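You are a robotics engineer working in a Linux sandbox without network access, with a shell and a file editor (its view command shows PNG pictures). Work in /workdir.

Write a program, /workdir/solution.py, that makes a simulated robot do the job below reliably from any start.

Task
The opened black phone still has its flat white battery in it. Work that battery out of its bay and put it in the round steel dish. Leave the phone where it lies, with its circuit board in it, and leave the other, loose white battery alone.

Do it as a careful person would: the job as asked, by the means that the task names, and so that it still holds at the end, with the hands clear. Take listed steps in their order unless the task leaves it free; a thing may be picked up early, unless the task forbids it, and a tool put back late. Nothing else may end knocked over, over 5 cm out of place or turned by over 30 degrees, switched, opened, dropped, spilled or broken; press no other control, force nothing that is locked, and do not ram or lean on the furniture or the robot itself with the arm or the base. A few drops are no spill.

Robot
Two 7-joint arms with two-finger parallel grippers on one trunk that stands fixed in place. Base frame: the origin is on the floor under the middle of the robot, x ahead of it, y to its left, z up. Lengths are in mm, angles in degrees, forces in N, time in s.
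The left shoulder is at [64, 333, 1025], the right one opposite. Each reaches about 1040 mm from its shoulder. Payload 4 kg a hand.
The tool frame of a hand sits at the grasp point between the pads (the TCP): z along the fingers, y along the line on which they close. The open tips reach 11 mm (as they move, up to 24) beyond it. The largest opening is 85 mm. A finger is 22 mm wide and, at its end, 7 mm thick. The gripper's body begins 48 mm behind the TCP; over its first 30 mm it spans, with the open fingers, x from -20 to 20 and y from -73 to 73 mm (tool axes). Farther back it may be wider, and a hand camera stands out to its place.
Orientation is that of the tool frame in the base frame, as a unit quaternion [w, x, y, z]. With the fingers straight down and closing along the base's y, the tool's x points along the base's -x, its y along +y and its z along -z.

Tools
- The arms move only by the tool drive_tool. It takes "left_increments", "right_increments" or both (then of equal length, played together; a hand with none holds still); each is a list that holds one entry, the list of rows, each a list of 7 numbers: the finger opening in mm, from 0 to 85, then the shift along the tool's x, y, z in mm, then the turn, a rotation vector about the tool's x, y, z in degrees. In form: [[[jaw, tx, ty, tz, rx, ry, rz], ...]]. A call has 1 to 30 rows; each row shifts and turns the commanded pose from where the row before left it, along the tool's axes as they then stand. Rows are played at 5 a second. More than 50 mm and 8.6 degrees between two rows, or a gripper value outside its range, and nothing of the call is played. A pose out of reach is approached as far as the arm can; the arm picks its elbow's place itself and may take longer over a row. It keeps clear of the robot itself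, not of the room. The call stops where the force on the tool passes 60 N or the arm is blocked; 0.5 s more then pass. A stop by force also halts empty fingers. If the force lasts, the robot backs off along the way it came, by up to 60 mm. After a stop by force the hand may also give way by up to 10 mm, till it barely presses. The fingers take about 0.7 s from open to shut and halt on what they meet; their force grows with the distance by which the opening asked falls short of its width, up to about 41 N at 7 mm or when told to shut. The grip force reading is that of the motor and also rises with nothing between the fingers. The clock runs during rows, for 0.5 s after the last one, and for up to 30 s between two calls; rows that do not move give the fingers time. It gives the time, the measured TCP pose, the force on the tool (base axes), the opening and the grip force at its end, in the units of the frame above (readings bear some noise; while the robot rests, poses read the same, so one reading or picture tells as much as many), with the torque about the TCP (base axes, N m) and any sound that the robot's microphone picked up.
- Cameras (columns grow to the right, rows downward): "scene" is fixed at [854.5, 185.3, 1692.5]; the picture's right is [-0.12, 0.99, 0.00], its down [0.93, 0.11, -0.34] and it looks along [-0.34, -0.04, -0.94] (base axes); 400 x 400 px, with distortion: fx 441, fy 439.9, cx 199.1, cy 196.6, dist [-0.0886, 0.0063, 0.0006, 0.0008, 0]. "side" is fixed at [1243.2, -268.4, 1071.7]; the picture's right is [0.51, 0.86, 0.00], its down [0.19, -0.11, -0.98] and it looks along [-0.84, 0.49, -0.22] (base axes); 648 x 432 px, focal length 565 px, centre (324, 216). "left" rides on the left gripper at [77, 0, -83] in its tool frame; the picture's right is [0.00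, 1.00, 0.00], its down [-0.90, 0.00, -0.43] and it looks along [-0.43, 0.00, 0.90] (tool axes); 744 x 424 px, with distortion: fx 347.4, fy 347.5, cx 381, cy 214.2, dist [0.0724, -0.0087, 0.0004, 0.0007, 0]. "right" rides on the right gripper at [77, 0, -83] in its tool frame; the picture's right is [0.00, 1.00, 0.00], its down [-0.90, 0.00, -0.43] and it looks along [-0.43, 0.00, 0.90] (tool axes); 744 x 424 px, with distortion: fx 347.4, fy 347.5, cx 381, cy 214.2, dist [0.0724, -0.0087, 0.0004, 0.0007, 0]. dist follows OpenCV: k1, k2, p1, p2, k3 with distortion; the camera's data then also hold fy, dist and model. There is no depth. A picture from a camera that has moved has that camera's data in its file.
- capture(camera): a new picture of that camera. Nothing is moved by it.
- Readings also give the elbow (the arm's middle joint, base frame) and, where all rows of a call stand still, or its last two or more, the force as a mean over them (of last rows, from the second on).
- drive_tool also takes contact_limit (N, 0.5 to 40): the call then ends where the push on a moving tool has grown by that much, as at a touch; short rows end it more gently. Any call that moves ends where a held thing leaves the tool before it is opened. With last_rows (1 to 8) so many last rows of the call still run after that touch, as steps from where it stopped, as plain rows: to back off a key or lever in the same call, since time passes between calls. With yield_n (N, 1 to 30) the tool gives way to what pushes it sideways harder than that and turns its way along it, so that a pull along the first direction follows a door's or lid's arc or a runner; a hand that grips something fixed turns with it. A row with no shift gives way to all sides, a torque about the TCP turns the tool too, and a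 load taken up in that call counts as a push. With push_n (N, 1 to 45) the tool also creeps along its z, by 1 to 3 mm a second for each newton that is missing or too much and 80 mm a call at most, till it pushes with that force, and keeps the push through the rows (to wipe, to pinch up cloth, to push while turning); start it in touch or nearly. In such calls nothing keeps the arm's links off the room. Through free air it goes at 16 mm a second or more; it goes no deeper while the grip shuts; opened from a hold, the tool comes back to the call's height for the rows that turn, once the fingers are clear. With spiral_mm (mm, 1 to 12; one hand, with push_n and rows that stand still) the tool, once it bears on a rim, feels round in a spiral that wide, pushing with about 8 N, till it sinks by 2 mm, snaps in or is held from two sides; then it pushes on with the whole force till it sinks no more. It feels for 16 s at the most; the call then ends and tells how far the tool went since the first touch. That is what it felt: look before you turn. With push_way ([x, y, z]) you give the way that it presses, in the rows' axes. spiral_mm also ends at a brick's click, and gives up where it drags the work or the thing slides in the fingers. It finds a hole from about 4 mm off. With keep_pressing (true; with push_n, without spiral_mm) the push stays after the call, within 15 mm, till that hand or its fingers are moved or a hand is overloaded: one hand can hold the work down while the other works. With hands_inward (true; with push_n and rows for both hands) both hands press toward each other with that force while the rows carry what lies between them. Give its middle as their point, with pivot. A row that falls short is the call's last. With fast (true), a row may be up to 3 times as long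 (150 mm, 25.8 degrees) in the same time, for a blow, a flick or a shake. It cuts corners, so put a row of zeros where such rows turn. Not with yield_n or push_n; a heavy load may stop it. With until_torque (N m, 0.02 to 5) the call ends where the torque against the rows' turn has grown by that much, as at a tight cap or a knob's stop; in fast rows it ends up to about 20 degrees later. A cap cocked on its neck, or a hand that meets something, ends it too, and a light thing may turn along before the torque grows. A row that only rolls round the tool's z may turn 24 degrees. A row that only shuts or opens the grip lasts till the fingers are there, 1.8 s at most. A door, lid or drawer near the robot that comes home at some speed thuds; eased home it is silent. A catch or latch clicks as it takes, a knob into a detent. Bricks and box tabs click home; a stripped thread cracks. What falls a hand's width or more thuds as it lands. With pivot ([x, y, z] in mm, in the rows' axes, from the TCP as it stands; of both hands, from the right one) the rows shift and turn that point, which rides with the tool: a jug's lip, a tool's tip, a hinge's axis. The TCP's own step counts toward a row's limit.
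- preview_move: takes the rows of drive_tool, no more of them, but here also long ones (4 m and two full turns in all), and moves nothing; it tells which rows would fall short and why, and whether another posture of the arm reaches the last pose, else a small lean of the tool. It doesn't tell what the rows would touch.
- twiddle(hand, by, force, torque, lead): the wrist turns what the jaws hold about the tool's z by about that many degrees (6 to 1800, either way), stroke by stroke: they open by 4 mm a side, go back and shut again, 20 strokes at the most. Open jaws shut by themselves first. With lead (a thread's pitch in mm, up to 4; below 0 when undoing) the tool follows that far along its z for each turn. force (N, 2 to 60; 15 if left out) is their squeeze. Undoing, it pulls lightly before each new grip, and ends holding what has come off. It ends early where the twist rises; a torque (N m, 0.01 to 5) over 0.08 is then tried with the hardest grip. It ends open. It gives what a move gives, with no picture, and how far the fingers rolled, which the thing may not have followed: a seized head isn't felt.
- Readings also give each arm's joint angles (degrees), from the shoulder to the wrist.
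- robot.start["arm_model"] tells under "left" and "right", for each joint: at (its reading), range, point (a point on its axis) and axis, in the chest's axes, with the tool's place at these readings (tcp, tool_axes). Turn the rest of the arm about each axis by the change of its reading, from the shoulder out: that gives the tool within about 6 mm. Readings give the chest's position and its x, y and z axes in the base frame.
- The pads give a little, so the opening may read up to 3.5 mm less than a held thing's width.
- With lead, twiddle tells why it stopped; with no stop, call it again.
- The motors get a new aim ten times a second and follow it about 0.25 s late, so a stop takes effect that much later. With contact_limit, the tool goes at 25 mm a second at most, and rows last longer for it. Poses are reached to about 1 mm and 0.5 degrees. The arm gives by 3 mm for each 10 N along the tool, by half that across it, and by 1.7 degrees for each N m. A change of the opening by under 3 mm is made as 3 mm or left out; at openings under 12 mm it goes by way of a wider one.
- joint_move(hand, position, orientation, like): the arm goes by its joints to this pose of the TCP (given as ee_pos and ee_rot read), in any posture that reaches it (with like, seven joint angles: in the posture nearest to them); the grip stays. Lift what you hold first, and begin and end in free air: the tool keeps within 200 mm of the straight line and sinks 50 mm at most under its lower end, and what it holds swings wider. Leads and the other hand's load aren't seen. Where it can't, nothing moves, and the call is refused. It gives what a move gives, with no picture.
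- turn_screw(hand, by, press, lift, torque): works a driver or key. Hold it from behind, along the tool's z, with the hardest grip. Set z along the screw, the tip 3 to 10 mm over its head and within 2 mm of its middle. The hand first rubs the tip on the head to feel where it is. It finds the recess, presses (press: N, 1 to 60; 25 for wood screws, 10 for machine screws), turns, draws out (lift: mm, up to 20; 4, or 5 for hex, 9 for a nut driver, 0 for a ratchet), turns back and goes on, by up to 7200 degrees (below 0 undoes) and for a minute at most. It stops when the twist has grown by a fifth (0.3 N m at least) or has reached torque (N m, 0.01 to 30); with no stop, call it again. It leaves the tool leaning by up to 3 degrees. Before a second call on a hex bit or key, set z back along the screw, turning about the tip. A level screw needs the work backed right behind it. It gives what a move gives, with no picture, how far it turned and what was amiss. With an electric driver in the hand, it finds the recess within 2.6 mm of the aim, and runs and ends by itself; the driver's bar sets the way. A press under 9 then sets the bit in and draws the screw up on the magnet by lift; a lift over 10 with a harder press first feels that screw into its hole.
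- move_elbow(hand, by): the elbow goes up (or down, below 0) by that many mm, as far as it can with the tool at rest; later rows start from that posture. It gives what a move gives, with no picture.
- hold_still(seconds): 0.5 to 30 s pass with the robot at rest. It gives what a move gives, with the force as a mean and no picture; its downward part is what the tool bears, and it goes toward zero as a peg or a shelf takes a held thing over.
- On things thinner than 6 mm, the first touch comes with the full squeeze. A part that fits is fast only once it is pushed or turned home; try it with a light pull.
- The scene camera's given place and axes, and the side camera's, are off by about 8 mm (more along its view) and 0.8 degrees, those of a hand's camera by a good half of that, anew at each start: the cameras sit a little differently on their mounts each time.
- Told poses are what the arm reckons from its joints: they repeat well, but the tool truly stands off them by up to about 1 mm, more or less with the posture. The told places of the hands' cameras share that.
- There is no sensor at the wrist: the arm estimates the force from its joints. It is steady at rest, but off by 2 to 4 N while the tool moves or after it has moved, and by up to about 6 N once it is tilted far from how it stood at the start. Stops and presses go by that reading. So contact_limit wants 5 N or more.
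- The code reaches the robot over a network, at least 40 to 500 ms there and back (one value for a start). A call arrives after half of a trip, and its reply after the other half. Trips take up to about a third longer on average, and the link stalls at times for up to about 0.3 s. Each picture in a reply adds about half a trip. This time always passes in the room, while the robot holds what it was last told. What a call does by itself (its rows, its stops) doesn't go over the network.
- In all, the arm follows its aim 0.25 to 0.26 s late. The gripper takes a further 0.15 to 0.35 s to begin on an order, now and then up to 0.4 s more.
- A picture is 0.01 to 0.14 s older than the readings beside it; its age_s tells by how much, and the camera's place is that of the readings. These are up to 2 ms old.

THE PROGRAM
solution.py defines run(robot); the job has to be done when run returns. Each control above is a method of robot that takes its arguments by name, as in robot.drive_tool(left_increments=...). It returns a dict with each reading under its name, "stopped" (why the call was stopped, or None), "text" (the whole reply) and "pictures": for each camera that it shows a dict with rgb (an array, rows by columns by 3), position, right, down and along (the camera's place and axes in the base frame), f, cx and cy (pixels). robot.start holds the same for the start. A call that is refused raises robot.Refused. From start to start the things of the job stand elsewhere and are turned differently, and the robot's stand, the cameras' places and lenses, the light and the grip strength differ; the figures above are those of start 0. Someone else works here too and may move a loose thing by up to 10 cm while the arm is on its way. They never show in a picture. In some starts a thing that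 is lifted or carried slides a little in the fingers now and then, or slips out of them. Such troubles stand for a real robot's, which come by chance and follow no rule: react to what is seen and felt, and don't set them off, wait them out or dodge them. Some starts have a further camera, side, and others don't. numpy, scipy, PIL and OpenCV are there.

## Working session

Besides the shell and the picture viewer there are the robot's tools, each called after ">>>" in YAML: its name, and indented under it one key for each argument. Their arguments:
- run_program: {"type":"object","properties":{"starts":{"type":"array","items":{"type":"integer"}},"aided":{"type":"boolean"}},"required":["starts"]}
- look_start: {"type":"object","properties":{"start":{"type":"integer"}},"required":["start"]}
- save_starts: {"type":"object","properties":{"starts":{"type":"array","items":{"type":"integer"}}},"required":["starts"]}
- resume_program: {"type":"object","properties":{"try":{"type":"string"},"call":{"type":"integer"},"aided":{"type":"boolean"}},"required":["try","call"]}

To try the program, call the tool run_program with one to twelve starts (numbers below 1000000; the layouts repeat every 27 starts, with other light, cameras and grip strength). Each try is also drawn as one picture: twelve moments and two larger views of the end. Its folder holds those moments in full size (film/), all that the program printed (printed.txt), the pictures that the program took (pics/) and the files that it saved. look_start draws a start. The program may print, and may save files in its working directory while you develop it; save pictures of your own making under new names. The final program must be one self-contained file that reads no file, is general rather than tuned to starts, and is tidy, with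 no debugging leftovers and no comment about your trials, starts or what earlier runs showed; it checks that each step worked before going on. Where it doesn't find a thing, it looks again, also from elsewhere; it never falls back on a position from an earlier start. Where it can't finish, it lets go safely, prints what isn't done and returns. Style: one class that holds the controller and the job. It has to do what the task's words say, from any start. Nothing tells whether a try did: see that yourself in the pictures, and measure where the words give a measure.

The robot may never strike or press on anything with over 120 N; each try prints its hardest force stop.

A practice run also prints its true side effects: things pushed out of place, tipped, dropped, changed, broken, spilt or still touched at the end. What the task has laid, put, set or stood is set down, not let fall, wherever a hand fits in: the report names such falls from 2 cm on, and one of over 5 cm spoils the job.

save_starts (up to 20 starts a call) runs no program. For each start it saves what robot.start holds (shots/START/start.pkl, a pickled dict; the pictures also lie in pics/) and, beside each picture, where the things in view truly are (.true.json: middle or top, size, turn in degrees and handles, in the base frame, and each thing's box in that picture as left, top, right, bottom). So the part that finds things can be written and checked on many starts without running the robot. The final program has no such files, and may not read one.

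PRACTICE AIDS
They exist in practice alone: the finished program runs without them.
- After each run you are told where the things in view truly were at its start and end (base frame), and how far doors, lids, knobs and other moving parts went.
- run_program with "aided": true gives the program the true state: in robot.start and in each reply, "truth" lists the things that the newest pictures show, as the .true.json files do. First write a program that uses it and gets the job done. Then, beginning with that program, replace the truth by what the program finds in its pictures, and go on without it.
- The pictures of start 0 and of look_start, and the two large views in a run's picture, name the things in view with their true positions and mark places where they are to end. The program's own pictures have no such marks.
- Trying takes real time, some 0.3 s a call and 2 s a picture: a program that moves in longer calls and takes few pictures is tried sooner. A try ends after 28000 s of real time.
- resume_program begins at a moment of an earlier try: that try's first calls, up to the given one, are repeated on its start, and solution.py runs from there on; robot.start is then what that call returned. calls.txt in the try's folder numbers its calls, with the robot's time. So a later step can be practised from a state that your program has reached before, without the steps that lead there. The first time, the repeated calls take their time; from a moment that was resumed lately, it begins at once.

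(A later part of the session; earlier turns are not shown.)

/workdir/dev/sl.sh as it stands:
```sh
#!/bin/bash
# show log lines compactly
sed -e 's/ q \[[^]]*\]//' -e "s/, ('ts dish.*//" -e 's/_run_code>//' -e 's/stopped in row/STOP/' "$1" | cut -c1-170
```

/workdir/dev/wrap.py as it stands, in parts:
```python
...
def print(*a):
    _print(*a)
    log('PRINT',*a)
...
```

>>> run_program:
  starts: [1012,1013,1014,1015,1016,1017,1018,1019,1020,1021,1022,1023]
  aided: false

```text
start 1012: the program ran to its end; ended at 94 s after 47 calls; force stops 0; side effects: none; picture: runs/049_start1012/film.png
truly, at the start (base frame, mm): phone battery middle [773.0, -166.0, 767.0], turned -92.0 degrees; steel parts dish middle [890.0, 294.0, 781.0], turned 143.0 degrees; sprung arm of the tweezers middle [756.0, -297.0, 767.0], turned to 4.2 degrees (shut 4.0, open 0.0); steel tweezers middle [757.0, -295.0, 763.0], turned 52.0 degrees; opened phone middle [773.0, -153.0, 765.0], turned -92.0 degrees; main board middle [775.0, -98.0, 766.0], turned -92.0 degrees; pry tool middle [826.0, -290.0, 763.0], turned -126.0 degrees; repair mat middle [825.0, -175.0, 762.0], turned -90.0 degrees
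truly, at the end (base frame, mm): phone battery middle [893.0, 295.0, 776.0], turned -147.0 degrees; steel parts dish middle [890.0, 294.0, 781.0], turned 143.0 degrees; steel tweezers middle [757.0, -295.0, 763.0], turned 52.0 degrees; sprung arm of the tweezers middle [756.0, -298.0, 767.0], turned to 4.2 degrees (shut 4.0, open 0.0)
truly, parts that move: sprung arm of the tweezers turns from 4 (shut) to 0 (open) degrees: 4.2 at the start, 4.2 to 4.2 on the way, 4.2 at the end; screwdriver swivel cap turns from 0 (shut) to 360 (open) degrees: -0 at the start, -0 to -0 on the way, -0 at the end
The battery lies in the dish.

start 1013: the program ran to its end; ended at 119 s after 63 calls; force stops 0; side effects: none; picture: runs/049_start1013/film.png
truly, at the start (base frame, mm): phone battery middle [773.0, -183.0, 767.0], turned -92.0 degrees; steel parts dish middle [748.0, 130.0, 781.0], turned -11.0 degrees; sprung arm of the tweezers middle [756.0, -314.0, 767.0], turned to 4.2 degrees (shut 4.0, open 0.0); steel tweezers middle [757.0, -312.0, 763.0], turned 52.0 degrees; opened phone middle [773.0, -170.0, 765.0], turned -92.0 degrees; main board middle [775.0, -115.0, 766.0], turned -92.0 degrees; pry tool middle [826.0, -307.0, 763.0], turned -126.0 degrees; repair mat middle [825.0, -192.0, 762.0], turned -90.0 degrees
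truly, at the end (base frame, mm): phone battery middle [747.0, 132.0, 776.0], turned -115.0 degrees; steel parts dish middle [748.0, 130.0, 781.0], turned -11.0 degrees; steel tweezers middle [757.0, -312.0, 763.0], turned 52.0 degrees; sprung arm of the tweezers middle [756.0, -314.0, 767.0], turned to 4.2 degrees (shut 4.0, open 0.0)
truly, parts that move: sprung arm of the tweezers turns from 4 (shut) to 0 (open) degrees: 4.2 at the start, 4.2 to 4.2 on the way, 4.2 at the end; screwdriver swivel cap turns from 0 (shut) to 360 (open) degrees: -0 at the start, -0 to -0 on the way, -0 at the end
Trying again: the battery slipped out.
The battery lies in the dish.

start 1014: the program ran to its end; ended at 102 s after 47 calls; force stops 0; side effects: none; picture: runs/049_start1014/film.png
truly, at the start (base frame, mm): phone battery middle [723.0, -141.0, 767.0], turned -92.0 degrees; steel parts dish middle [761.0, 204.0, 781.0], turned -92.0 degrees; camera gasket middle [732.0, 18.0, 763.0], turned -58.0 degrees; opened phone middle [723.0, -128.0, 765.0], turned -92.0 degrees; sprung arm of the tweezers middle [706.0, -272.0, 767.0], turned to 4.2 degrees (shut 4.0, open 0.0); steel tweezers middle [708.0, -270.0, 763.0], turned 52.0 degrees; main board middle [725.0, -72.0, 766.0], turned -92.0 degrees
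truly, at the end (base frame, mm): phone battery middle [762.0, 206.0, 776.0], turned -113.0 degrees; steel parts dish middle [761.0, 204.0, 781.0], turned -92.0 degrees; steel tweezers middle [708.0, -270.0, 763.0], turned 52.0 degrees; sprung arm of the tweezers middle [706.0, -272.0, 767.0], turned to 4.2 degrees (shut 4.0, open 0.0)
truly, parts that move: sprung arm of the tweezers turns from 4 (shut) to 0 (open) degrees: 4.2 at the start, 4.2 to 4.2 on the way, 4.2 at the end; screwdriver swivel cap turns from 0 (shut) to 360 (open) degrees: -0 at the start, -0 to -0 on the way, -0 at the end
The battery lies in the dish.

start 1015: the program ran to its end; ended at 100 s after 47 calls; force stops 0; side effects: none; picture: runs/049_start1015/film.png
truly, at the start (base frame, mm): phone battery middle [723.0, -184.0, 767.0], turned -92.0 degrees; steel parts dish middle [742.0, 242.0, 781.0], turned -85.0 degrees; sprung arm of the tweezers middle [706.0, -315.0, 767.0], turned to 4.2 degrees (shut 4.0, open 0.0); steel tweezers middle [707.0, -313.0, 763.0], turned 52.0 degrees; opened phone middle [723.0, -171.0, 765.0], turned -92.0 degrees; main board middle [725.0, -116.0, 766.0], turned -92.0 degrees; repair mat middle [775.0, -193.0, 762.0], turned -90.0 degrees; pry tool middle [776.0, -308.0, 763.0], turned -126.0 degrees; camera gasket middle [732.0, -25.0, 763.0], turned -58.0 degrees; speaker cover middle [803.0, -68.0, 763.0], turned -104.0 degrees; cleaning brush middle [838.0, -251.0, 772.0], turned -118.0 degrees; screwdriver swivel cap middle [834.0, -343.0, 770.0], turned to -0.0 degrees (shut 0.0, open 360.0)
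truly, at the end (base frame, mm): phone battery middle [742.0, 243.0, 776.0], turned -101.0 degrees; steel parts dish middle [742.0, 242.0, 781.0], turned -85.0 degrees; steel tweezers middle [707.0, -313.0, 763.0], turned 52.0 degrees; sprung arm of the tweezers middle [706.0, -315.0, 767.0], turned to 4.2 degrees (shut 4.0, open 0.0); pry tool middle [776.0, -308.0, 763.0], turned -126.0 degrees
truly, parts that move: sprung arm of the tweezers turns from 4 (shut) to 0 (open) degrees: 4.2 at the start, 4.2 to 4.2 on the way, 4.2 at the end; screwdriver swivel cap turns from 0 (shut) to 360 (open) degrees: -0 at the start, -0 to -0 on the way, -0 at the end
The battery lies in the dish.

start 1016: the program ran to its end; ended at 113 s after 59 calls; force stops 0; side effects: none; picture: runs/049_start1016/film.png
truly, at the start (base frame, mm): phone battery middle [723.0, -198.0, 767.0], turned -92.0 degrees; steel parts dish middle [757.0, 141.0, 781.0], turned -15.0 degrees; camera gasket middle [732.0, -39.0, 763.0], turned -58.0 degrees
truly, at the end (base frame, mm): phone battery middle [757.0, 143.0, 776.0], turned -123.0 degrees; steel parts dish middle [757.0, 141.0, 781.0], turned -15.0 degrees; steel tweezers middle [707.0, -327.0, 763.0], turned 52.0 degrees; sprung arm of the tweezers middle [706.0, -329.0, 767.0], turned to 4.2 degrees (shut 4.0, open 0.0); pry tool middle [776.0, -322.0, 763.0], turned -126.0 degrees; opened phone middle [723.0, -185.0, 765.0], turned -92.0 degrees
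truly, parts that move: sprung arm of the tweezers turns from 4 (shut) to 0 (open) degrees: 4.2 at the start, 4.2 to 4.2 on the way, 4.2 at the end
Trying again: the battery slipped out.
The battery lies in the dish.

start 1017: the program ran to its end; ended at 97 s after 47 calls; force stops 0; side effects: none; picture: runs/049_start1017/film.png
truly, at the start (base frame, mm): phone battery middle [673.0, -139.0, 767.0], turned -92.0 degrees; steel parts dish middle [704.0, 350.0, 781.0], turned 81.0 degrees; opened phone middle [673.0, -126.0, 765.0], turned -92.0 degrees; main board middle [675.0, -71.0, 766.0], turned -92.0 degrees; sprung arm of the tweezers middle [656.0, -270.0, 767.0], turned to 4.2 degrees (shut 4.0, open 0.0); steel tweezers middle [657.0, -268.0, 763.0], turned 52.0 degrees
truly, at the end (base frame, mm): phone battery middle [704.0, 352.0, 776.0], turned -93.0 degrees; steel parts dish middle [704.0, 350.0, 781.0], turned 81.0 degrees; steel tweezers middle [658.0, -268.0, 763.0], turned 52.0 degrees; sprung arm of the tweezers middle [656.0, -270.0, 767.0], turned to 4.2 degrees (shut 4.0, open 0.0); pry tool middle [726.0, -263.0, 763.0], turned -126.0 degrees; back cover middle [761.0, -368.0, 761.0], turned -180.0 degrees; inner frame middle [765.0, -365.0, 766.0], turned 179.0 degrees; swollen battery middle [625.0, -649.0, 764.0], turned -82.0 degrees; opened phone middle [674.0, -126.0, 765.0], turned -92.0 degrees; screwdriver swivel cap middle [784.0, -298.0, 770.0], turned to -0.0 degrees (shut 0.0, open 360.0)
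truly, parts that move: sprung arm of the tweezers turns from 4 (shut) to 0 (open) degrees: 4.2 at the start, 4.2 to 4.2 on the way, 4.2 at the end; screwdriver swivel cap turns from 0 (shut) to 360 (open) degrees: -0 at the start, -0 to -0 on the way, -0 at the end
Trying again: the battery slipped out.
The battery lies in the dish.

start 1018: the program ran to its end; ended at 176 s after 85 calls; force stops 0; side effects: none; picture: runs/049_start1018/film.png
truly, at the start (base frame, mm): phone battery middle [673.0, -110.0, 767.0], turned -92.0 degrees; steel parts dish middle [724.0, 139.0, 781.0], turned -5.0 degrees; sprung arm of the tweezers middle [656.0, -241.0, 767.0], turned to 4.2 degrees (shut 4.0, open 0.0); steel tweezers middle [657.0, -239.0, 763.0], turned 52.0 degrees; opened phone middle [673.0, -97.0, 765.0], turned -92.0 degrees; main board middle [675.0, -42.0, 766.0], turned -92.0 degrees; pry tool middle [726.0, -234.0, 763.0], turned -126.0 degrees; camera gasket middle [682.0, 49.0, 763.0], turned -58.0 degrees; repair mat middle [725.0, -119.0, 762.0], turned -90.0 degrees
truly, at the end (base frame, mm): phone battery middle [723.0, 138.0, 776.0], turned 69.0 degrees; steel parts dish middle [724.0, 139.0, 781.0], turned -5.0 degrees; steel tweezers middle [657.0, -239.0, 763.0], turned 52.0 degrees; sprung arm of the tweezers middle [656.0, -241.0, 767.0], turned to 4.2 degrees (shut 4.0, open 0.0); swollen battery middle [625.0, -599.0, 764.0], turned -82.0 degrees; pry tool middle [726.0, -234.0, 763.0], turned -126.0 degrees; back cover middle [761.0, -339.0, 761.0], turned -180.0 degrees; inner frame middle [765.0, -336.0, 766.0], turned 179.0 degrees; camera gasket middle [682.0, 49.0, 763.0], turned -58.0 degrees
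truly, parts that move: sprung arm of the tweezers turns from 4 (shut) to 0 (open) degrees: 4.2 at the start, 4.2 to 4.2 on the way, 4.2 at the end; screwdriver swivel cap turns from 0 (shut) to 360 (open) degrees: -0 at the start, -0 to -0 on the way, -0 at the end
Trying again: the fingers did not get hold of the battery.
Trying again: the battery slipped out.
Trying again: the battery slipped out.
The battery lies in the dish.

start 1019: the program ran to its end; ended at 80 s after 43 calls; force stops 0; side effects: none; picture: runs/049_start1019/film.png
truly, at the start (base frame, mm): phone battery middle [673.0, 48.0, 767.0], turned -92.0 degrees; steel parts dish middle [721.0, 367.0, 781.0], turned -53.0 degrees; swollen battery middle [625.0, -649.0, 764.0], turned -82.0 degrees; glued back cover middle [625.0, -800.0, 768.0], turned -86.0 degrees; camera gasket middle [682.0, 207.0, 763.0], turned -58.0 degrees; customer phone middle [625.0, -800.0, 764.0], turned -86.0 degrees
truly, at the end (base frame, mm): phone battery middle [722.0, 364.0, 776.0], turned 82.0 degrees; steel parts dish middle [721.0, 367.0, 781.0], turned -53.0 degrees; camera gasket middle [682.0, 207.0, 763.0], turned -58.0 degrees; board screw middle [672.0, 119.0, 764.0], turned -92.0 degrees; main board middle [675.0, 116.0, 766.0], turned -92.0 degrees; opened phone middle [673.0, 61.0, 765.0], turned -92.0 degrees; swollen battery middle [625.0, -649.0, 764.0], turned -82.0 degrees; speaker cover middle [753.0, 164.0, 763.0], turned -104.0 degrees
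truly, parts that move: sprung arm of the tweezers turns from 4 (shut) to 0 (open) degrees: 4.2 at the start, 4.2 to 4.2 on the way, 4.2 at the end; screwdriver swivel cap turns from 0 (shut) to 360 (open) degrees: -0 at the start, -0 to -0 on the way, -0 at the end
The battery lies in the dish.

start 1020: the program ran to its end; ended at 120 s after 58 calls; force stops 0; side effects: none; picture: runs/049_start1020/film.png
truly, at the start (base frame, mm): phone battery middle [723.0, -86.0, 767.0], turned -92.0 degrees; steel parts dish middle [872.0, 205.0, 781.0], turned -85.0 degrees; sprung arm of the tweezers middle [706.0, -217.0, 767.0], turned to 4.2 degrees (shut 4.0, open 0.0); steel tweezers middle [707.0, -215.0, 763.0], turned 52.0 degrees; opened phone middle [723.0, -73.0, 765.0], turned -92.0 degrees; pry tool middle [776.0, -210.0, 763.0], turned -126.0 degrees; main board middle [725.0, -18.0, 766.0], turned -92.0 degrees; repair mat middle [775.0, -95.0, 762.0], turned -90.0 degrees; screwdriver swivel cap middle [834.0, -245.0, 770.0], turned to -0.0 degrees (shut 0.0, open 360.0); back cover middle [811.0, -315.0, 761.0], turned -180.0 degrees; inner frame middle [815.0, -312.0, 766.0], turned 179.0 degrees; cleaning brush middle [838.0, -153.0, 772.0], turned -118.0 degrees; camera gasket middle [732.0, 73.0, 763.0], turned -58.0 degrees; precision screwdriver middle [864.0, -193.0, 770.0], turned -120.0 degrees
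truly, at the end (base frame, mm): phone battery middle [874.0, 206.0, 776.0], turned -163.0 degrees; steel parts dish middle [872.0, 205.0, 781.0], turned -85.0 degrees; steel tweezers middle [708.0, -215.0, 763.0], turned 52.0 degrees; sprung arm of the tweezers middle [706.0, -217.0, 767.0], turned to 4.2 degrees (shut 4.0, open 0.0); swollen battery middle [675.0, -599.0, 764.0], turned -82.0 degrees
truly, parts that move: sprung arm of the tweezers turns from 4 (shut) to 0 (open) degrees: 4.2 at the start, 4.2 to 4.2 on the way, 4.2 at the end; screwdriver swivel cap turns from 0 (shut) to 360 (open) degrees: -0 at the start, -0 to -0 on the way, -0 at the end
Trying again: the fingers did not get hold of the battery.
The battery lies in the dish.

start 1021: the program ran to its end; ended at 72 s after 39 calls; force stops 0; side effects: phone battery was let fall 2 cm into its place; picture: runs/049_start1021/film.png
truly, at the start (base frame, mm): phone battery middle [652.0, -16.0, 767.0], turned -92.0 degrees; steel parts dish middle [667.0, 258.0, 781.0], turned 54.0 degrees; sprung arm of the tweezers middle [635.0, -147.0, 767.0], turned to 4.2 degrees (shut 4.0, open 0.0); steel tweezers middle [637.0, -145.0, 763.0], turned 52.0 degrees; opened phone middle [652.0, -3.0, 765.0], turned -92.0 degrees; pry tool middle [705.0, -140.0, 763.0], turned -126.0 degrees; main board middle [654.0, 52.0, 766.0], turned -92.0 degrees; repair mat middle [704.0, -25.0, 762.0], turned -90.0 degrees
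truly, at the end (base frame, mm): phone battery middle [673.0, 261.0, 776.0], turned 88.0 degrees; steel parts dish middle [667.0, 258.0, 781.0], turned 54.0 degrees; camera gasket middle [661.0, 143.0, 763.0], turned -58.0 degrees; steel tweezers middle [637.0, -145.0, 763.0], turned 52.0 degrees; sprung arm of the tweezers middle [635.0, -147.0, 767.0], turned to 4.2 degrees (shut 4.0, open 0.0); board screw middle [651.0, 55.0, 764.0], turned -92.0 degrees; main board middle [654.0, 53.0, 766.0], turned -92.0 degrees; back cover middle [740.0, -245.0, 761.0], turned -180.0 degrees; inner frame middle [744.0, -242.0, 766.0], turned 179.0 degrees; speaker cover middle [732.0, 100.0, 763.0], turned -104.0 degrees
truly, parts that move: sprung arm of the tweezers turns from 4 (shut) to 0 (open) degrees: 4.2 at the start, 4.2 to 4.2 on the way, 4.2 at the end
Trying again: the battery slipped out.
The battery lies in the dish.

start 1022: the program ran to its end; ended at 72 s after 40 calls; force stops 0; side effects: none; picture: runs/049_start1022/film.png
truly, at the start (base frame, mm): phone battery middle [638.0, -16.0, 767.0], turned -92.0 degrees; steel parts dish middle [749.0, 381.0, 781.0], turned 97.0 degrees; swollen battery middle [675.0, -649.0, 764.0], turned -82.0 degrees; camera gasket middle [647.0, 143.0, 763.0], turned -58.0 degrees; glued back cover middle [675.0, -800.0, 768.0], turned -86.0 degrees; customer phone middle [675.0, -800.0, 764.0], turned -86.0 degrees
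truly, at the end (base frame, mm): phone battery middle [749.0, 380.0, 776.0], turned 76.0 degrees; steel parts dish middle [749.0, 381.0, 781.0], turned 97.0 degrees; camera gasket middle [647.0, 143.0, 763.0], turned -58.0 degrees; steel tweezers middle [623.0, -145.0, 763.0], turned 52.0 degrees; sprung arm of the tweezers middle [621.0, -147.0, 767.0], turned to 4.2 degrees (shut 4.0, open 0.0); main board middle [640.0, 52.0, 766.0], turned -92.0 degrees; back cover middle [726.0, -245.0, 761.0], turned -180.0 degrees; inner frame middle [730.0, -242.0, 766.0], turned 179.0 degrees; speaker cover middle [718.0, 100.0, 763.0], turned -104.0 degrees; opened phone middle [639.0, -3.0, 765.0], turned -92.0 degrees; pry tool middle [691.0, -140.0, 763.0], turned -126.0 degrees
truly, parts that move: sprung arm of the tweezers turns from 4 (shut) to 0 (open) degrees: 4.2 at the start, 4.2 to 4.2 on the way, 4.2 at the end; screwdriver swivel cap turns from 0 (shut) to 360 (open) degrees: -0 at the start, -0 to -0 on the way, -0 at the end
Trying again: the battery slipped out.
The battery lies in the dish.

start 1023: the program ran to its end; ended at 103 s after 55 calls; force stops 0; side effects: none; picture: runs/049_start1023/film.png
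truly, at the start (base frame, mm): phone battery middle [723.0, 32.0, 767.0], turned -92.0 degrees; steel parts dish middle [755.0, 391.0, 781.0], turned -157.0 degrees; swollen battery middle [675.0, -649.0, 764.0], turned -82.0 degrees; glued back cover middle [675.0, -800.0, 768.0], turned -86.0 degrees; customer phone middle [675.0, -800.0, 764.0], turned -86.0 degrees
truly, at the end (base frame, mm): phone battery middle [755.0, 389.0, 776.0], turned 84.0 degrees; steel parts dish middle [755.0, 391.0, 781.0], turned -157.0 degrees; camera gasket middle [732.0, 191.0, 763.0], turned -58.0 degrees; main board middle [725.0, 101.0, 766.0], turned -92.0 degrees
truly, parts that move: sprung arm of the tweezers turns from 4 (shut) to 0 (open) degrees: 4.2 at the start, 4.2 to 4.2 on the way, 4.2 at the end; screwdriver swivel cap turns from 0 (shut) to 360 (open) degrees: -0 at the start, -0 to -0 on the way, -0 at the end
Trying again: the battery slipped out.
The battery lies in the dish.
```

```bash
cd /workdir; cp dev/job.py dev/job_v048.py; cat dev/job.py dev/wrap.py > solution.py
```

```text
(no output)
```

>>> run_program:
  starts: [1004,1017,1018,1020,1021,1022]
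  aided: true

```text
start 1004: the program ran to its end; ended at 115 s after 60 calls; force stops 0; side effects: none; picture: runs/050_start1004/film.png
truly, at the start (base frame, mm): phone battery middle [673.0, -110.0, 767.0], turned -92.0 degrees; steel parts dish middle [642.0, 233.0, 781.0], turned 36.0 degrees; sprung arm of the tweezers middle [656.0, -241.0, 767.0], turned to 4.2 degrees (shut 4.0, open 0.0); steel tweezers middle [657.0, -239.0, 763.0], turned 52.0 degrees; opened phone middle [673.0, -97.0, 765.0], turned -92.0 degrees; pry tool middle [726.0, -234.0, 763.0], turned -126.0 degrees; main board middle [675.0, -42.0, 766.0], turned -92.0 degrees; repair mat middle [725.0, -119.0, 762.0], turned -90.0 degrees; camera gasket middle [682.0, 49.0, 763.0], turned -58.0 degrees; screwdriver swivel cap middle [784.0, -269.0, 770.0], turned to -0.0 degrees (shut 0.0, open 360.0); cleaning brush middle [788.0, -177.0, 772.0], turned -118.0 degrees; back cover middle [761.0, -340.0, 761.0], turned -180.0 degrees; inner frame middle [765.0, -337.0, 766.0], turned 179.0 degrees; precision screwdriver middle [814.0, -217.0, 770.0], turned -120.0 degrees; speaker cover middle [753.0, 6.0, 763.0], turned -104.0 degrees; sim card middle [820.0, -39.0, 762.0], turned -88.0 degrees
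truly, at the end (base frame, mm): phone battery middle [642.0, 235.0, 776.0], turned -85.0 degrees; steel parts dish middle [642.0, 233.0, 781.0], turned 36.0 degrees; steel tweezers middle [658.0, -239.0, 763.0], turned 52.0 degrees; sprung arm of the tweezers middle [656.0, -241.0, 767.0], turned to 4.2 degrees (shut 4.0, open 0.0); pry tool middle [726.0, -234.0, 763.0], turned -126.0 degrees; back cover middle [761.0, -340.0, 761.0], turned -180.0 degrees; inner frame middle [765.0, -337.0, 766.0], turned 179.0 degrees; camera gasket middle [681.0, 51.0, 763.0], turned -65.0 degrees; swollen battery middle [625.0, -649.0, 764.0], turned -82.0 degrees
truly, parts that move: sprung arm of the tweezers turns from 4 (shut) to 0 (open) degrees: 4.2 at the start, 4.2 to 4.2 on the way, 4.2 at the end; screwdriver swivel cap turns from 0 (shut) to 360 (open) degrees: -0 at the start, -0 to -0 on the way, -0 at the end
Trying again: the battery slipped out.
The battery lies in the dish.

start 1017: the program ran to its end; ended at 91 s after 44 calls; force stops 0; side effects: phone battery was let fall 3 cm into its place; picture: runs/050_start1017/film.png
truly, at the start (base frame, mm): phone battery middle [673.0, -139.0, 767.0], turned -92.0 degrees; steel parts dish middle [704.0, 350.0, 781.0], turned 81.0 degrees; opened phone middle [673.0, -126.0, 765.0], turned -92.0 degrees; main board middle [675.0, -71.0, 766.0], turned -92.0 degrees; sprung arm of the tweezers middle [656.0, -270.0, 767.0], turned to 4.2 degrees (shut 4.0, open 0.0); steel tweezers middle [657.0, -268.0, 763.0], turned 52.0 degrees
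truly, at the end (base frame, mm): phone battery middle [698.0, 354.0, 776.0], turned -97.0 degrees; steel parts dish middle [704.0, 350.0, 781.0], turned 81.0 degrees; steel tweezers middle [657.0, -268.0, 763.0], turned 52.0 degrees; sprung arm of the tweezers middle [656.0, -270.0, 767.0], turned to 4.2 degrees (shut 4.0, open 0.0); pry tool middle [726.0, -263.0, 763.0], turned -126.0 degrees; back cover middle [761.0, -368.0, 761.0], turned -180.0 degrees; inner frame middle [765.0, -365.0, 766.0], turned 179.0 degrees; swollen battery middle [625.0, -649.0, 764.0], turned -82.0 degrees; opened phone middle [673.0, -126.0, 765.0], turned -92.0 degrees; screwdriver swivel cap middle [784.0, -298.0, 770.0], turned to -0.0 degrees (shut 0.0, open 360.0)
truly, parts that move: sprung arm of the tweezers turns from 4 (shut) to 0 (open) degrees: 4.2 at the start, 4.2 to 4.2 on the way, 4.2 at the end; screwdriver swivel cap turns from 0 (shut) to 360 (open) degrees: -0 at the start, -0 to -0 on the way, -0 at the end
Trying again: the battery slipped out.
The battery lies in the dish.

start 1018: the program ran to its end; ended at 102 s after 47 calls; force stops 0; side effects: none; picture: runs/050_start1018/film.png
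truly, at the start (base frame, mm): phone battery middle [673.0, -110.0, 767.0], turned -92.0 degrees; steel parts dish middle [724.0, 139.0, 781.0], turned -5.0 degrees; sprung arm of the tweezers middle [656.0, -241.0, 767.0], turned to 4.2 degrees (shut 4.0, open 0.0); steel tweezers middle [657.0, -239.0, 763.0], turned 52.0 degrees; opened phone middle [673.0, -97.0, 765.0], turned -92.0 degrees; main board middle [675.0, -42.0, 766.0], turned -92.0 degrees; pry tool middle [726.0, -234.0, 763.0], turned -126.0 degrees; camera gasket middle [682.0, 49.0, 763.0], turned -58.0 degrees; repair mat middle [725.0, -119.0, 762.0], turned -90.0 degrees
truly, at the end (base frame, mm): phone battery middle [724.0, 141.0, 776.0], turned -110.0 degrees; steel parts dish middle [724.0, 139.0, 781.0], turned -5.0 degrees; steel tweezers middle [657.0, -239.0, 763.0], turned 52.0 degrees; sprung arm of the tweezers middle [656.0, -241.0, 767.0], turned to 4.2 degrees (shut 4.0, open 0.0); swollen battery middle [625.0, -599.0, 764.0], turned -82.0 degrees; pry tool middle [726.0, -234.0, 763.0], turned -126.0 degrees; back cover middle [761.0, -339.0, 761.0], turned -180.0 degrees; inner frame middle [765.0, -336.0, 766.0], turned 179.0 degrees; camera gasket middle [682.0, 49.0, 763.0], turned -58.0 degrees
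truly, parts that move: sprung arm of the tweezers turns from 4 (shut) to 0 (open) degrees: 4.2 at the start, 4.2 to 4.2 on the way, 4.2 at the end; screwdriver swivel cap turns from 0 (shut) to 360 (open) degrees: -0 at the start, -0 to -0 on the way, -0 at the end
The battery lies in the dish.

start 1020: the program ran to its end; ended at 100 s after 47 calls; force stops 0; side effects: none; picture: runs/050_start1020/film.png
truly, at the start (base frame, mm): phone battery middle [723.0, -86.0, 767.0], turned -92.0 degrees; steel parts dish middle [872.0, 205.0, 781.0], turned -85.0 degrees; sprung arm of the tweezers middle [706.0, -217.0, 767.0], turned to 4.2 degrees (shut 4.0, open 0.0); steel tweezers middle [707.0, -215.0, 763.0], turned 52.0 degrees; opened phone middle [723.0, -73.0, 765.0], turned -92.0 degrees; pry tool middle [776.0, -210.0, 763.0], turned -126.0 degrees; main board middle [725.0, -18.0, 766.0], turned -92.0 degrees; repair mat middle [775.0, -95.0, 762.0], turned -90.0 degrees; screwdriver swivel cap middle [834.0, -245.0, 770.0], turned to -0.0 degrees (shut 0.0, open 360.0); back cover middle [811.0, -315.0, 761.0], turned -180.0 degrees; inner frame middle [815.0, -312.0, 766.0], turned 179.0 degrees; cleaning brush middle [838.0, -153.0, 772.0], turned -118.0 degrees; camera gasket middle [732.0, 73.0, 763.0], turned -58.0 degrees; precision screwdriver middle [864.0, -193.0, 770.0], turned -120.0 degrees
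truly, at the end (base frame, mm): phone battery middle [874.0, 206.0, 776.0], turned -163.0 degrees; steel parts dish middle [872.0, 205.0, 781.0], turned -85.0 degrees; steel tweezers middle [708.0, -215.0, 763.0], turned 52.0 degrees; sprung arm of the tweezers middle [706.0, -217.0, 767.0], turned to 4.2 degrees (shut 4.0, open 0.0); swollen battery middle [675.0, -599.0, 764.0], turned -82.0 degrees
truly, parts that move: sprung arm of the tweezers turns from 4 (shut) to 0 (open) degrees: 4.2 at the start, 4.2 to 4.2 on the way, 4.2 at the end; screwdriver swivel cap turns from 0 (shut) to 360 (open) degrees: -0 at the start, -0 to -0 on the way, -0 at the end
The battery lies in the dish.

start 1021: the program ran to its end; ended at 80 s after 43 calls; force stops 0; side effects: none; picture: runs/050_start1021/film.png
truly, at the start (base frame, mm): phone battery middle [652.0, -16.0, 767.0], turned -92.0 degrees; steel parts dish middle [667.0, 258.0, 781.0], turned 54.0 degrees; sprung arm of the tweezers middle [635.0, -147.0, 767.0], turned to 4.2 degrees (shut 4.0, open 0.0); steel tweezers middle [637.0, -145.0, 763.0], turned 52.0 degrees; opened phone middle [652.0, -3.0, 765.0], turned -92.0 degrees; pry tool middle [705.0, -140.0, 763.0], turned -126.0 degrees; main board middle [654.0, 52.0, 766.0], turned -92.0 degrees; repair mat middle [704.0, -25.0, 762.0], turned -90.0 degrees
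truly, at the end (base frame, mm): phone battery middle [667.0, 256.0, 776.0], turned 87.0 degrees; steel parts dish middle [667.0, 258.0, 781.0], turned 54.0 degrees; camera gasket middle [661.0, 143.0, 763.0], turned -58.0 degrees; steel tweezers middle [637.0, -145.0, 763.0], turned 52.0 degrees; board screw middle [651.0, 55.0, 764.0], turned -92.0 degrees; sprung arm of the tweezers middle [635.0, -147.0, 767.0], turned to 4.2 degrees (shut 4.0, open 0.0); main board middle [654.0, 52.0, 766.0], turned -92.0 degrees; back cover middle [740.0, -245.0, 761.0], turned -180.0 degrees; inner frame middle [744.0, -242.0, 766.0], turned 179.0 degrees; speaker cover middle [732.0, 100.0, 763.0], turned -104.0 degrees
truly, parts that move: sprung arm of the tweezers turns from 4 (shut) to 0 (open) degrees: 4.2 at the start, 4.2 to 4.2 on the way, 4.2 at the end
The battery lies in the dish.

start 1022: the program ran to its end; ended at 93 s after 55 calls; force stops 0; side effects: none; picture: runs/050_start1022/film.png
truly, at the start (base frame, mm): phone battery middle [638.0, -16.0, 767.0], turned -92.0 degrees; steel parts dish middle [749.0, 381.0, 781.0], turned 97.0 degrees; swollen battery middle [675.0, -649.0, 764.0], turned -82.0 degrees; camera gasket middle [647.0, 143.0, 763.0], turned -58.0 degrees; glued back cover middle [675.0, -800.0, 768.0], turned -86.0 degrees; customer phone middle [675.0, -800.0, 764.0], turned -86.0 degrees
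truly, at the end (base frame, mm): phone battery middle [750.0, 378.0, 776.0], turned 75.0 degrees; steel parts dish middle [749.0, 381.0, 781.0], turned 97.0 degrees; camera gasket middle [647.0, 143.0, 763.0], turned -58.0 degrees; steel tweezers middle [623.0, -145.0, 763.0], turned 52.0 degrees; sprung arm of the tweezers middle [621.0, -147.0, 767.0], turned to 4.2 degrees (shut 4.0, open 0.0); main board middle [640.0, 52.0, 766.0], turned -92.0 degrees; back cover middle [726.0, -245.0, 761.0], turned -180.0 degrees; inner frame middle [730.0, -242.0, 766.0], turned 179.0 degrees; speaker cover middle [718.0, 100.0, 763.0], turned -104.0 degrees; pry tool middle [691.0, -140.0, 763.0], turned -126.0 degrees; opened phone middle [639.0, -3.0, 765.0], turned -92.0 degrees
truly, parts that move: sprung arm of the tweezers turns from 4 (shut) to 0 (open) degrees: 4.2 at the start, 4.2 to 4.2 on the way, 4.2 at the end; screwdriver swivel cap turns from 0 (shut) to 360 (open) degrees: -0 at the start, -0 to -0 on the way, -0 at the end
Trying again: the battery slipped out.
The battery lies in the dish.
```

```bash
cd /workdir; for s in 1004 1017 1022; do echo == $s; dev/sl.sh runs/050_start$s/log.txt | grep -B9 -A4 "slipped" | cut -c1-190; done
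```

```text
== 1004
28 deliver>take l t 62.0 [667.0, -108.5, 813.9] F [0.4, -0.1, 0.8] gap 71.3 0.1  
29 deliver>take>look cap left [('battery', [675.0, -112.0, 769.0], 158.0, 0)
      see_battery (array([ 673.1, -111. ,  771.2]), array([158.4,   1. ,  -0.1]), False)
30 deliver>take l t 64.2 [674.9, -111.2, 794.2] F [0.6, -0.7, 1.7] gap 71.3 0.0  
31 deliver>take>feel_down l t 65.8 [675.1, -111.2, 782.9] F [1.3, -0.4, 2.3] gap 71.3 0.1  
32 deliver>take l t 66.8 [674.9, -111.3, 785.4] F [1.1, 0.3, 0.5] gap 71.3 0.0  
33 deliver>take>grip l t 68.7 [674.8, -111.2, 785.2] F [1.0, 0.2, 0.4] gap 62.7 26.8  
34 deliver>bear l t 70.3 [674.9, -111.1, 832.9] F [0.2, -0.4, -0.8] gap 62.7 26.5  
35 deliver>bear l t 72.9 [662.7, 6.0, 833.2] F [2.3, -0.1, 1.0] gap 55.2 0.0 STOP 10 (left hand): the held thing left the tool; the comma 
PRINT Trying again: the battery slipped out.
36 let_go>release>grip l t 74.1 [662.8, 6.2, 833.4] F [2.4, 0.0, 0.9] gap 71.3 0.1  
37 let_go>release l t 75.1 [663.0, 6.0, 834.5] F [2.2, -0.3, -0.2] gap 71.3 0.1  
38 find_battery_again>look_at l t 77.9 [633.5, 21.3, 881.3] F [1.8, 0.3, -0.4] gap 85.1 0.0  
39 find_battery_again>look_at>look cap left [('battery', [665.0, -7.0, 769.0], -136.0, 5)
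== 1017
29 deliver>take>look cap left [('battery', [674.0, -141.0, 769.0], 158.0, 0)
      see_battery (array([ 671.5, -139.5,  771.5]), array([158.3,   0.6,  -0.1]), False)
30 deliver>take l t 66.1 [673.2, -140.0, 794.4] F [1.2, 0.5, 0.2] gap 71.3 0.1  
31 deliver>take>feel_down l t 67.7 [672.7, -139.9, 782.9] F [1.1, 0.3, 0.3] gap 71.3 0.1  
32 deliver>take l t 68.7 [673.0, -140.0, 785.5] F [-0.5, -0.2, -0.3] gap 71.3 0.0  
33 deliver>take>grip l t 70.6 [673.1, -139.8, 785.2] F [-0.2, -2.0, -0.4] gap 63.4 20.3  
34 deliver>bear l t 72.2 [673.1, -139.7, 834.6] F [-0.1, -0.9, 0.0] gap 63.4 20.3  
35 deliver>bear l t 75.8 [693.7, 202.4, 833.0] F [-1.5, -0.3, -1.4] gap 62.6 20.0  
36 deliver>bear l t 77.5 [702.8, 351.9, 833.3] F [-2.7, -0.4, -1.7] gap 55.1 0.1 STOP 6 (left hand): the held thing left the tool; the comman 
PRINT Trying again: the battery slipped out.
37 let_go>release>grip l t 79.0 [702.8, 351.5, 833.2] F [-2.7, -0.6, -1.8] gap 71.3 0.0  
38 let_go>release l t 80.0 [702.8, 350.6, 835.0] F [-2.3, -0.7, -2.6] gap 71.3 0.1  
39 find_battery_again>look_at l t 83.0 [670.5, 349.7, 881.4] F [0.0, -1.0, 0.7] gap 85.3 0.0  
40 find_battery_again>look_at>look cap left [('battery', [698.0, 354.0, 776.0], -97.0, 0)
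== 1022
23 deliver>take l t 43.5 [632.6, -16.1, 841.5] F [0.2, -1.1, 1.0] gap 70.8 0.1  
24 deliver>take l t 44.7 [633.0, -16.3, 812.4] F [-0.3, -0.3, 1.3] gap 70.8 0.1  
25 deliver>take>look cap left [('battery', [637.0, -18.0, 769.0], -22.0, 0)
      see_battery (array([638.9, -18.7, 770.9]), array([158.4,   0.9,  -0.3]), False)
26 deliver>take l t 47.3 [640.9, -19.7, 793.1] F [-0.1, 0.3, 1.7] gap 70.8 0.0  
27 deliver>take>feel_down l t 48.9 [640.9, -19.9, 782.9] F [0.5, -0.1, 4.1] gap 71.3 0.5  
28 deliver>take l t 49.9 [640.8, -19.5, 783.7] F [0.7, -0.1, 1.6] gap 70.8 0.0  
29 deliver>take>grip l t 51.8 [640.9, -19.7, 785.1] F [0.1, 0.4, 4.2] gap 62.9 27.4  
30 deliver>bear l t 53.0 [640.5, -19.8, 834.6] F [-0.7, -2.3, 1.5] gap 52.3 0.1 STOP 5 (left hand): the held thing left the tool; the comman 
PRINT Trying again: the battery slipped out.
31 let_go>release>grip l t 54.2 [640.5, -19.8, 834.8] F [-1.2, -2.9, 1.3] gap 71.5 0.1  
32 let_go>release l t 55.2 [640.5, -19.8, 834.8] F [-1.2, -2.8, 1.2] gap 71.5 0.0  
33 find_battery_again>look_at l t 56.4 [612.1, -2.8, 881.5] F [-0.4, -0.3, 1.2] gap 85.2 0.0  
34 find_battery_again>look_at>look cap left [('battery', [637.0, -19.0, 769.0], -22.0, 0)
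```

```bash
cd /workdir; ls runs/049_start1018/pics | head -40; ls runs/049_start1020/pics; cat runs/049_start1020/calls.txt | head -40 | tr '\n' ';'; echo; cat runs/049_start1018/calls.txt | tr '\n' ';'
```

```text
000_left.json
000_left.png
000_right.json
000_right.png
000_scene.json
000_scene.png
000_side.json
000_side.png
001_scene.json
001_scene.png
006_left.json
006_left.png
007_scene.json
007_scene.png
012_right.json
012_right.png
016_right.json
016_right.png
026_right.json
026_right.png
030_right.json
030_right.png
044_right.json
044_right.png
051_left.json
051_left.png
063_left.json
063_left.png
067_left.json
067_left.png
079_left.json
079_left.png
082_left.json
082_left.png
085_left.json
085_left.png
095_left.json
095_left.png
102_left.json
102_left.png
000_left.json
000_left.png
000_right.json
000_right.png
000_scene.json
000_scene.png
000_side.json
000_side.png
001_scene.json
001_scene.png
006_left.json
006_left.png
007_scene.json
007_scene.png
012_right.json
012_right.png
016_right.json
016_right.png
026_right.json
026_right.png
030_right.json
030_right.png
044_right.json
044_right.png
051_left.json
051_left.png
061_left.json
061_left.png
068_left.json
068_left.png
071_left.json
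071_left.png
1 0.1 s capture;2 2.5 s drive_tool;3 11.0 s joint_move;4 12.9 s drive_tool;5 13.1 s capture;6 14.0 s capture;7 18.5 s drive_tool;8 28.3 s joint_move;9 29.7 s drive_tool;10 29.9 s capture;11 35.4 s drive_tool;12 36.7 s drive_tool;13 37.0 s capture;14 39.6 s drive_tool;15 41.4 s drive_tool;16 42.5 s drive_tool;17 44.4 s drive_tool;18 45.9 s drive_tool;19 47.4 s drive_tool;20 50.1 s drive_tool;21 50.3 s capture;22 54.9 s drive_tool;23 56.2 s drive_tool;24 56.4 s capture;25 58.8 s drive_tool;26 60.9 s drive_tool;27 62.0 s drive_tool;28 63.3 s drive_tool;29 64.8 s drive_tool;30 68.5 s drive_tool;31 69.8 s drive_tool;32 71.3 s drive_tool;33 72.8 s drive_tool;34 75.0 s drive_tool;35 75.2 s capture;36 80.3 s drive_tool;37 83.0 s joint_move;38 85.1 s drive_tool;39 86.4 s drive_tool;40 86.6 s capture;
1 0.2 s capture;2 2.5 s drive_tool;3 11.1 s joint_move;4 12.4 s drive_tool;5 12.7 s capture;6 13.8 s capture;7 17.5 s drive_tool;8 27.3 s joint_move;9 28.9 s drive_tool;10 29.1 s capture;11 34.3 s drive_tool;12 35.8 s drive_tool;13 36.0 s capture;14 38.6 s drive_tool;15 40.4 s drive_tool;16 41.5 s drive_tool;17 43.8 s drive_tool;18 45.4 s drive_tool;19 47.0 s drive_tool;20 49.7 s drive_tool;21 50.0 s capture;22 54.9 s drive_tool;23 56.2 s drive_tool;24 56.5 s capture;25 59.0 s drive_tool;26 60.9 s drive_tool;27 62.0 s drive_tool;28 63.8 s drive_tool;29 65.4 s drive_tool;30 69.2 s drive_tool;31 70.5 s drive_tool;32 72.3 s drive_tool;33 73.9 s drive_tool;34 76.1 s drive_tool;35 76.3 s capture;36 81.8 s drive_tool;37 84.6 s joint_move;38 87.7 s drive_tool;39 89.1 s drive_tool;40 89.4 s capture;41 92.6 s drive_tool;42 94.4 s drive_tool;43 95.5 s drive_tool;44 97.6 s drive_tool;45 99.4 s drive_tool;46 102.6 s drive_tool;47 104.1 s drive_tool;48 107.7 s drive_tool;49 108.0 s capture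;50 113.8 s drive_tool;51 115.1 s drive_tool;52 115.4 s capture;53 118.0 s drive_tool;54 119.7 s drive_tool;55 121.0 s drive_tool;56 123.3 s drive_tool;57 125.1 s drive_tool;58 128.5 s drive_tool;59 129.9 s drive_tool;60 131.4 s drive_tool;61 132.8 s drive_tool;62 133.1 s capture;63 135.8 s drive_tool;64 136.1 s capture;65 139.1 s drive_tool;66 140.5 s drive_tool;67 140.8 s capture;68 143.5 s drive_tool;69 145.3 s drive_tool;70 146.5 s drive_tool;71 148.7 s drive_tool;72 150.5 s drive_tool;73 153.9 s drive_tool;74 155.9 s drive_tool;75 156.1 s capture;76 157.5 s drive_tool;77 161.5 s drive_tool;78 163.1 s drive_tool;79 164.4 s drive_tool;80 167.8 s drive_tool;81 168.1 s capture;82 171.1 s drive_tool;83 171.4 s capture;84 173.7 s drive_tool;85 176.3 s drive_tool;
```

```bash
cd /workdir; cat > solution.py <<'E'
def run(robot):
    s=robot.start
    print({k:s[k] for k in ('right_ee_pos','right_contact_force','right_finger_gap','right_grip_force','stopped')})
    print([(t['name'],t['centre'],t['yaw']) for t in s.get('truth',[]) if t['name'] in('phone battery','opened phone')])
    r=robot.hold_still(seconds=1)
    print({k:r[k] for k in ('right_ee_pos','right_contact_force','right_finger_gap','right_grip_force','stopped')})
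    robot.capture(camera='right')
E
```

```text
(no output)
```

>>> resume_program:
  try: "049_start1020"
  call: 17
  aided: true

```text
start 1020: the program ran to its end; ended at 46 s after 2 calls; force stops 0; side effects: battery is still touched; picture: runs/051_start1020/film.png
truly, at the start (base frame, mm): phone battery middle [723.0, -86.0, 767.0], turned -92.0 degrees; steel parts dish middle [872.0, 205.0, 781.0], turned -85.0 degrees; sprung arm of the tweezers middle [706.0, -217.0, 767.0], turned to 4.2 degrees (shut 4.0, open 0.0); steel tweezers middle [707.0, -215.0, 763.0], turned 52.0 degrees; opened phone middle [723.0, -73.0, 765.0], turned -92.0 degrees; pry tool middle [776.0, -210.0, 763.0], turned -126.0 degrees; main board middle [725.0, -18.0, 766.0], turned -92.0 degrees; repair mat middle [775.0, -95.0, 762.0], turned -90.0 degrees; screwdriver swivel cap middle [834.0, -245.0, 770.0], turned to -0.0 degrees (shut 0.0, open 360.0); back cover middle [811.0, -315.0, 761.0], turned -180.0 degrees; inner frame middle [815.0, -312.0, 766.0], turned 179.0 degrees; cleaning brush middle [838.0, -153.0, 772.0], turned -118.0 degrees; camera gasket middle [732.0, 73.0, 763.0], turned -58.0 degrees; precision screwdriver middle [864.0, -193.0, 770.0], turned -120.0 degrees
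truly, at the end (base frame, mm): phone battery middle [723.0, -86.0, 767.0], turned -92.0 degrees; steel parts dish middle [872.0, 205.0, 781.0], turned -85.0 degrees; opened phone middle [723.0, -73.0, 765.0], turned -92.0 degrees; repair mat middle [775.0, -95.0, 762.0], turned -90.0 degrees; main board middle [725.0, -17.0, 766.0], turned -92.0 degrees; board screw middle [722.0, -15.0, 764.0], turned -92.0 degrees; power key middle [837.0, -24.0, 763.0], turned -142.0 degrees; sprung arm of the tweezers middle [706.0, -217.0, 767.0], turned to 4.2 degrees (shut 4.0, open 0.0); cleaning brush middle [838.0, -153.0, 772.0], turned -118.0 degrees; pry tool middle [776.0, -210.0, 763.0], turned -126.0 degrees; steel tweezers middle [708.0, -215.0, 763.0], turned 52.0 degrees; speaker cover middle [803.0, 30.0, 763.0], turned -104.0 degrees; fingerprint sensor middle [839.0, -1.0, 763.0], turned -94.0 degrees; camera gasket middle [732.0, 73.0, 763.0], turned -58.0 degrees; sim card middle [870.0, -15.0, 762.0], turned -88.0 degrees; sim card middle [870.0, 6.0, 762.0], turned 3.0 degrees
truly, parts that move: sprung arm of the tweezers turns from 4 (shut) to 0 (open) degrees: 4.2 at the start, 4.2 to 4.2 on the way, 4.2 at the end; screwdriver swivel cap turns from 0 (shut) to 360 (open) degrees: -0 at the start, -0 to -0 on the way, -0 at the end
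{'right_ee_pos': [723.0, -85.7, 787.4], 'right_contact_force': [1.1, -0.8, 1.4], 'right_finger_gap': 72.1, 'right_grip_force': 0.0, 'stopped': 'stopped in row 2 (right hand): the held thing left the tool; the commanded pose is now the measured one'}
[('phone battery', [723.0, -86.0, 767.0], -92.0), ('opened phone', [723.0, -73.0, 765.0], -92.0)]
{'right_ee_pos': [723.1, -85.7, 787.5], 'right_contact_force': [1.0, -0.8, 1.3], 'right_finger_gap': 62.9, 'right_grip_force': 1.6, 'stopped': None}
```

>>> resume_program:
  try: "049_start1018"
  call: 17
  aided: true

```text
start 1018: the program ran to its end; ended at 46 s after 2 calls; force stops 0; side effects: phone is still touched; battery is still touched; picture: runs/052_start1018/film.png
truly, at the start (base frame, mm): phone battery middle [673.0, -110.0, 767.0], turned -92.0 degrees; steel parts dish middle [724.0, 139.0, 781.0], turned -5.0 degrees; sprung arm of the tweezers middle [656.0, -241.0, 767.0], turned to 4.2 degrees (shut 4.0, open 0.0); steel tweezers middle [657.0, -239.0, 763.0], turned 52.0 degrees; opened phone middle [673.0, -97.0, 765.0], turned -92.0 degrees; main board middle [675.0, -42.0, 766.0], turned -92.0 degrees; pry tool middle [726.0, -234.0, 763.0], turned -126.0 degrees; camera gasket middle [682.0, 49.0, 763.0], turned -58.0 degrees; repair mat middle [725.0, -119.0, 762.0], turned -90.0 degrees
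truly, at the end (base frame, mm): phone battery middle [673.0, -110.0, 767.0], turned -92.0 degrees; steel parts dish middle [724.0, 139.0, 781.0], turned -5.0 degrees; opened phone middle [674.0, -97.0, 765.0], turned -92.0 degrees; repair mat middle [725.0, -119.0, 762.0], turned -90.0 degrees; main board middle [675.0, -42.0, 766.0], turned -92.0 degrees; board screw middle [672.0, -39.0, 764.0], turned -92.0 degrees; power key middle [787.0, -48.0, 763.0], turned -142.0 degrees; cleaning brush middle [788.0, -177.0, 772.0], turned -118.0 degrees; sprung arm of the tweezers middle [656.0, -241.0, 767.0], turned to 4.2 degrees (shut 4.0, open 0.0); pry tool middle [726.0, -234.0, 763.0], turned -126.0 degrees; steel tweezers middle [657.0, -239.0, 763.0], turned 52.0 degrees; speaker cover middle [753.0, 6.0, 763.0], turned -104.0 degrees; fingerprint sensor middle [789.0, -25.0, 763.0], turned -94.0 degrees; camera gasket middle [682.0, 49.0, 763.0], turned -58.0 degrees; sim card middle [820.0, -39.0, 762.0], turned -88.0 degrees; sim card middle [820.0, -18.0, 762.0], turned 3.0 degrees
truly, parts that move: sprung arm of the tweezers turns from 4 (shut) to 0 (open) degrees: 4.2 at the start, 4.2 to 4.2 on the way, 4.2 at the end; screwdriver swivel cap turns from 0 (shut) to 360 (open) degrees: -0 at the start, -0 to -0 on the way, -0 at the end
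{'right_ee_pos': [673.5, -110.3, 786.3], 'right_contact_force': [-1.6, 0.0, -0.5], 'right_finger_gap': 70.3, 'right_grip_force': 1.6, 'stopped': 'stopped in row 2 (right hand): the held thing left the tool; the commanded pose is now the measured one'}
[('phone battery', [673.0, -110.0, 767.0], -92.0), ('opened phone', [673.0, -97.0, 765.0], -92.0)]
{'right_ee_pos': [673.8, -110.7, 786.8], 'right_contact_force': [-1.4, -0.5, -0.4], 'right_finger_gap': 66.9, 'right_grip_force': 2.5, 'stopped': None}
```

```bash
cd /workdir; cat > solution.py <<'E'
def run(robot):
    s=robot.start
    P=lambda r:print([r[k] for k in ('time','right_ee_pos','right_contact_force','right_finger_gap','right_grip_force','stopped')],[l for l in r['text'].split('\n') if not l.startswith(('left_','right_','chest','time','stopped'))])
    P(s)
    P(robot.drive_tool(right_increments=[[[62,0,0,0,0,0,0]]*2]))
    for i in range(4): P(robot.hold_still(seconds=0.5))
E
grep -h "take>grip" runs/050*/log.txt | grep -c STOP; grep -h "take>grip" runs/0[345]*/log.txt | grep -c "stopped in";  grep -h "take>grip" runs/0[345]*/log.txt | wc -l; grep "take>grip" runs/0[345]*/log.txt | grep "stopped in" | sed -e 's/ q \[[^]]*\]//' | cut -c1-200 | head -20
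```

```text
0
15
533
runs/030_start106/log.txt:18 turn_in_place>take>grip r t 45.9 [672.5, -182.3, 786.9] F [-1.2, -0.2, 0.5] gap 62.6 2.1 stopped in row 2 (right hand): the held thing left the tool; the comma 
runs/030_start106/log.txt:30 turn_in_place>take>grip r t 68.8 [673.2, -182.7, 786.6] F [-1.1, -2.5, 3.0] gap 62.6 1.7 stopped in row 2 (right hand): the held thing left the tool; the comma 
runs/030_start13/log.txt:18 turn_in_place>take>grip r t 45.2 [772.6, -166.8, 787.2] F [0.4, 0.9, 1.4] gap 62.8 1.0 stopped in row 2 (right hand): the held thing left the tool; the comma 
runs/030_start13/log.txt:32 turn_in_place>take>grip r t 73.1 [773.0, -166.8, 787.8] F [0.2, 0.6, -0.1] gap 71.8 1.2 stopped in row 2 (right hand): the held thing left the tool; the comma 
runs/030_start17/log.txt:18 turn_in_place>take>grip r t 45.3 [723.0, -197.8, 787.7] F [-0.3, -1.2, 1.0] gap 62.8 21.4 stopped in row 2 (right hand): the held thing left the tool; the comma 
runs/030_start22/log.txt:16 turn_in_place>take>grip l t 32.0 [653.5, -19.9, 787.5] F [0.4, 0.6, 1.0] gap 62.9 11.2 stopped in row 2 (left hand): the held thing left the tool; the comman 
runs/035_start19/log.txt:171 deliver>take>grip l t 353.0 [665.1, -7.5, 790.3] F [1.3, -0.4, 1.8] gap 52.1 2.2 stopped in row 2 (left hand): the held thing left the tool; the comman 
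runs/035_start19/log.txt:186 deliver>take>grip l t 380.4 [666.8, 2.6, 792.1] F [0.1, 0.2, 2.5] gap 35.3 0.7 stopped in row 2 (left hand): the held thing left the tool; the comman 
runs/039_start4/log.txt:78 deliver>take>grip l t 139.9 [686.5, -33.4, 791.5] F [1.9, -0.4, 1.4] gap 34.8 0.0 stopped in row 2 (left hand): the held thing left the tool; the comman 
runs/039_start41/log.txt:17 turn_in_place>take>grip r t 39.8 [773.0, -183.1, 787.9] F [0.5, -2.8, -0.1] gap 62.8 6.4 stopped in row 2 (right hand): the held thing left the tool; the comma 
runs/040_start45/log.txt:67 deliver>take>grip l t 138.4 [683.5, -25.4, 789.5] F [1.8, -0.4, 0.2] gap 55.2 0.0 stopped in row 2 (left hand): the held thing left the tool; the comman 
runs/040_start45/log.txt:68 deliver>take>grip l t 140.1 [684.0, -27.0, 793.8] F [0.9, 0.3, -0.8] gap 35.2 1.0 stopped in row 2 (left hand): the held thing left the tool; the comman 
runs/040_start45/log.txt:80 deliver>take>grip l t 159.6 [684.9, -14.4, 792.1] F [0.1, 0.4, 1.7] gap 32.3 0.4 stopped in row 1 (left hand): the held thing left the tool; the comman 
runs/043_start48/log.txt:17 turn_in_place>take>grip r t 41.1 [723.1, -85.5, 787.5] F [-1.2, 0.3, -0.5] gap 62.7 2.5 stopped in row 2 (right hand): the held thing left the tool; the comma 
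runs/045_start71/log.txt:17 turn_in_place>take>grip r t 40.0 [723.0, -198.1, 787.7] F [-0.7, 1.8, 0.5] gap 62.9 18.7 stopped in row 2 (right hand): the held thing left the tool; the comma 
```

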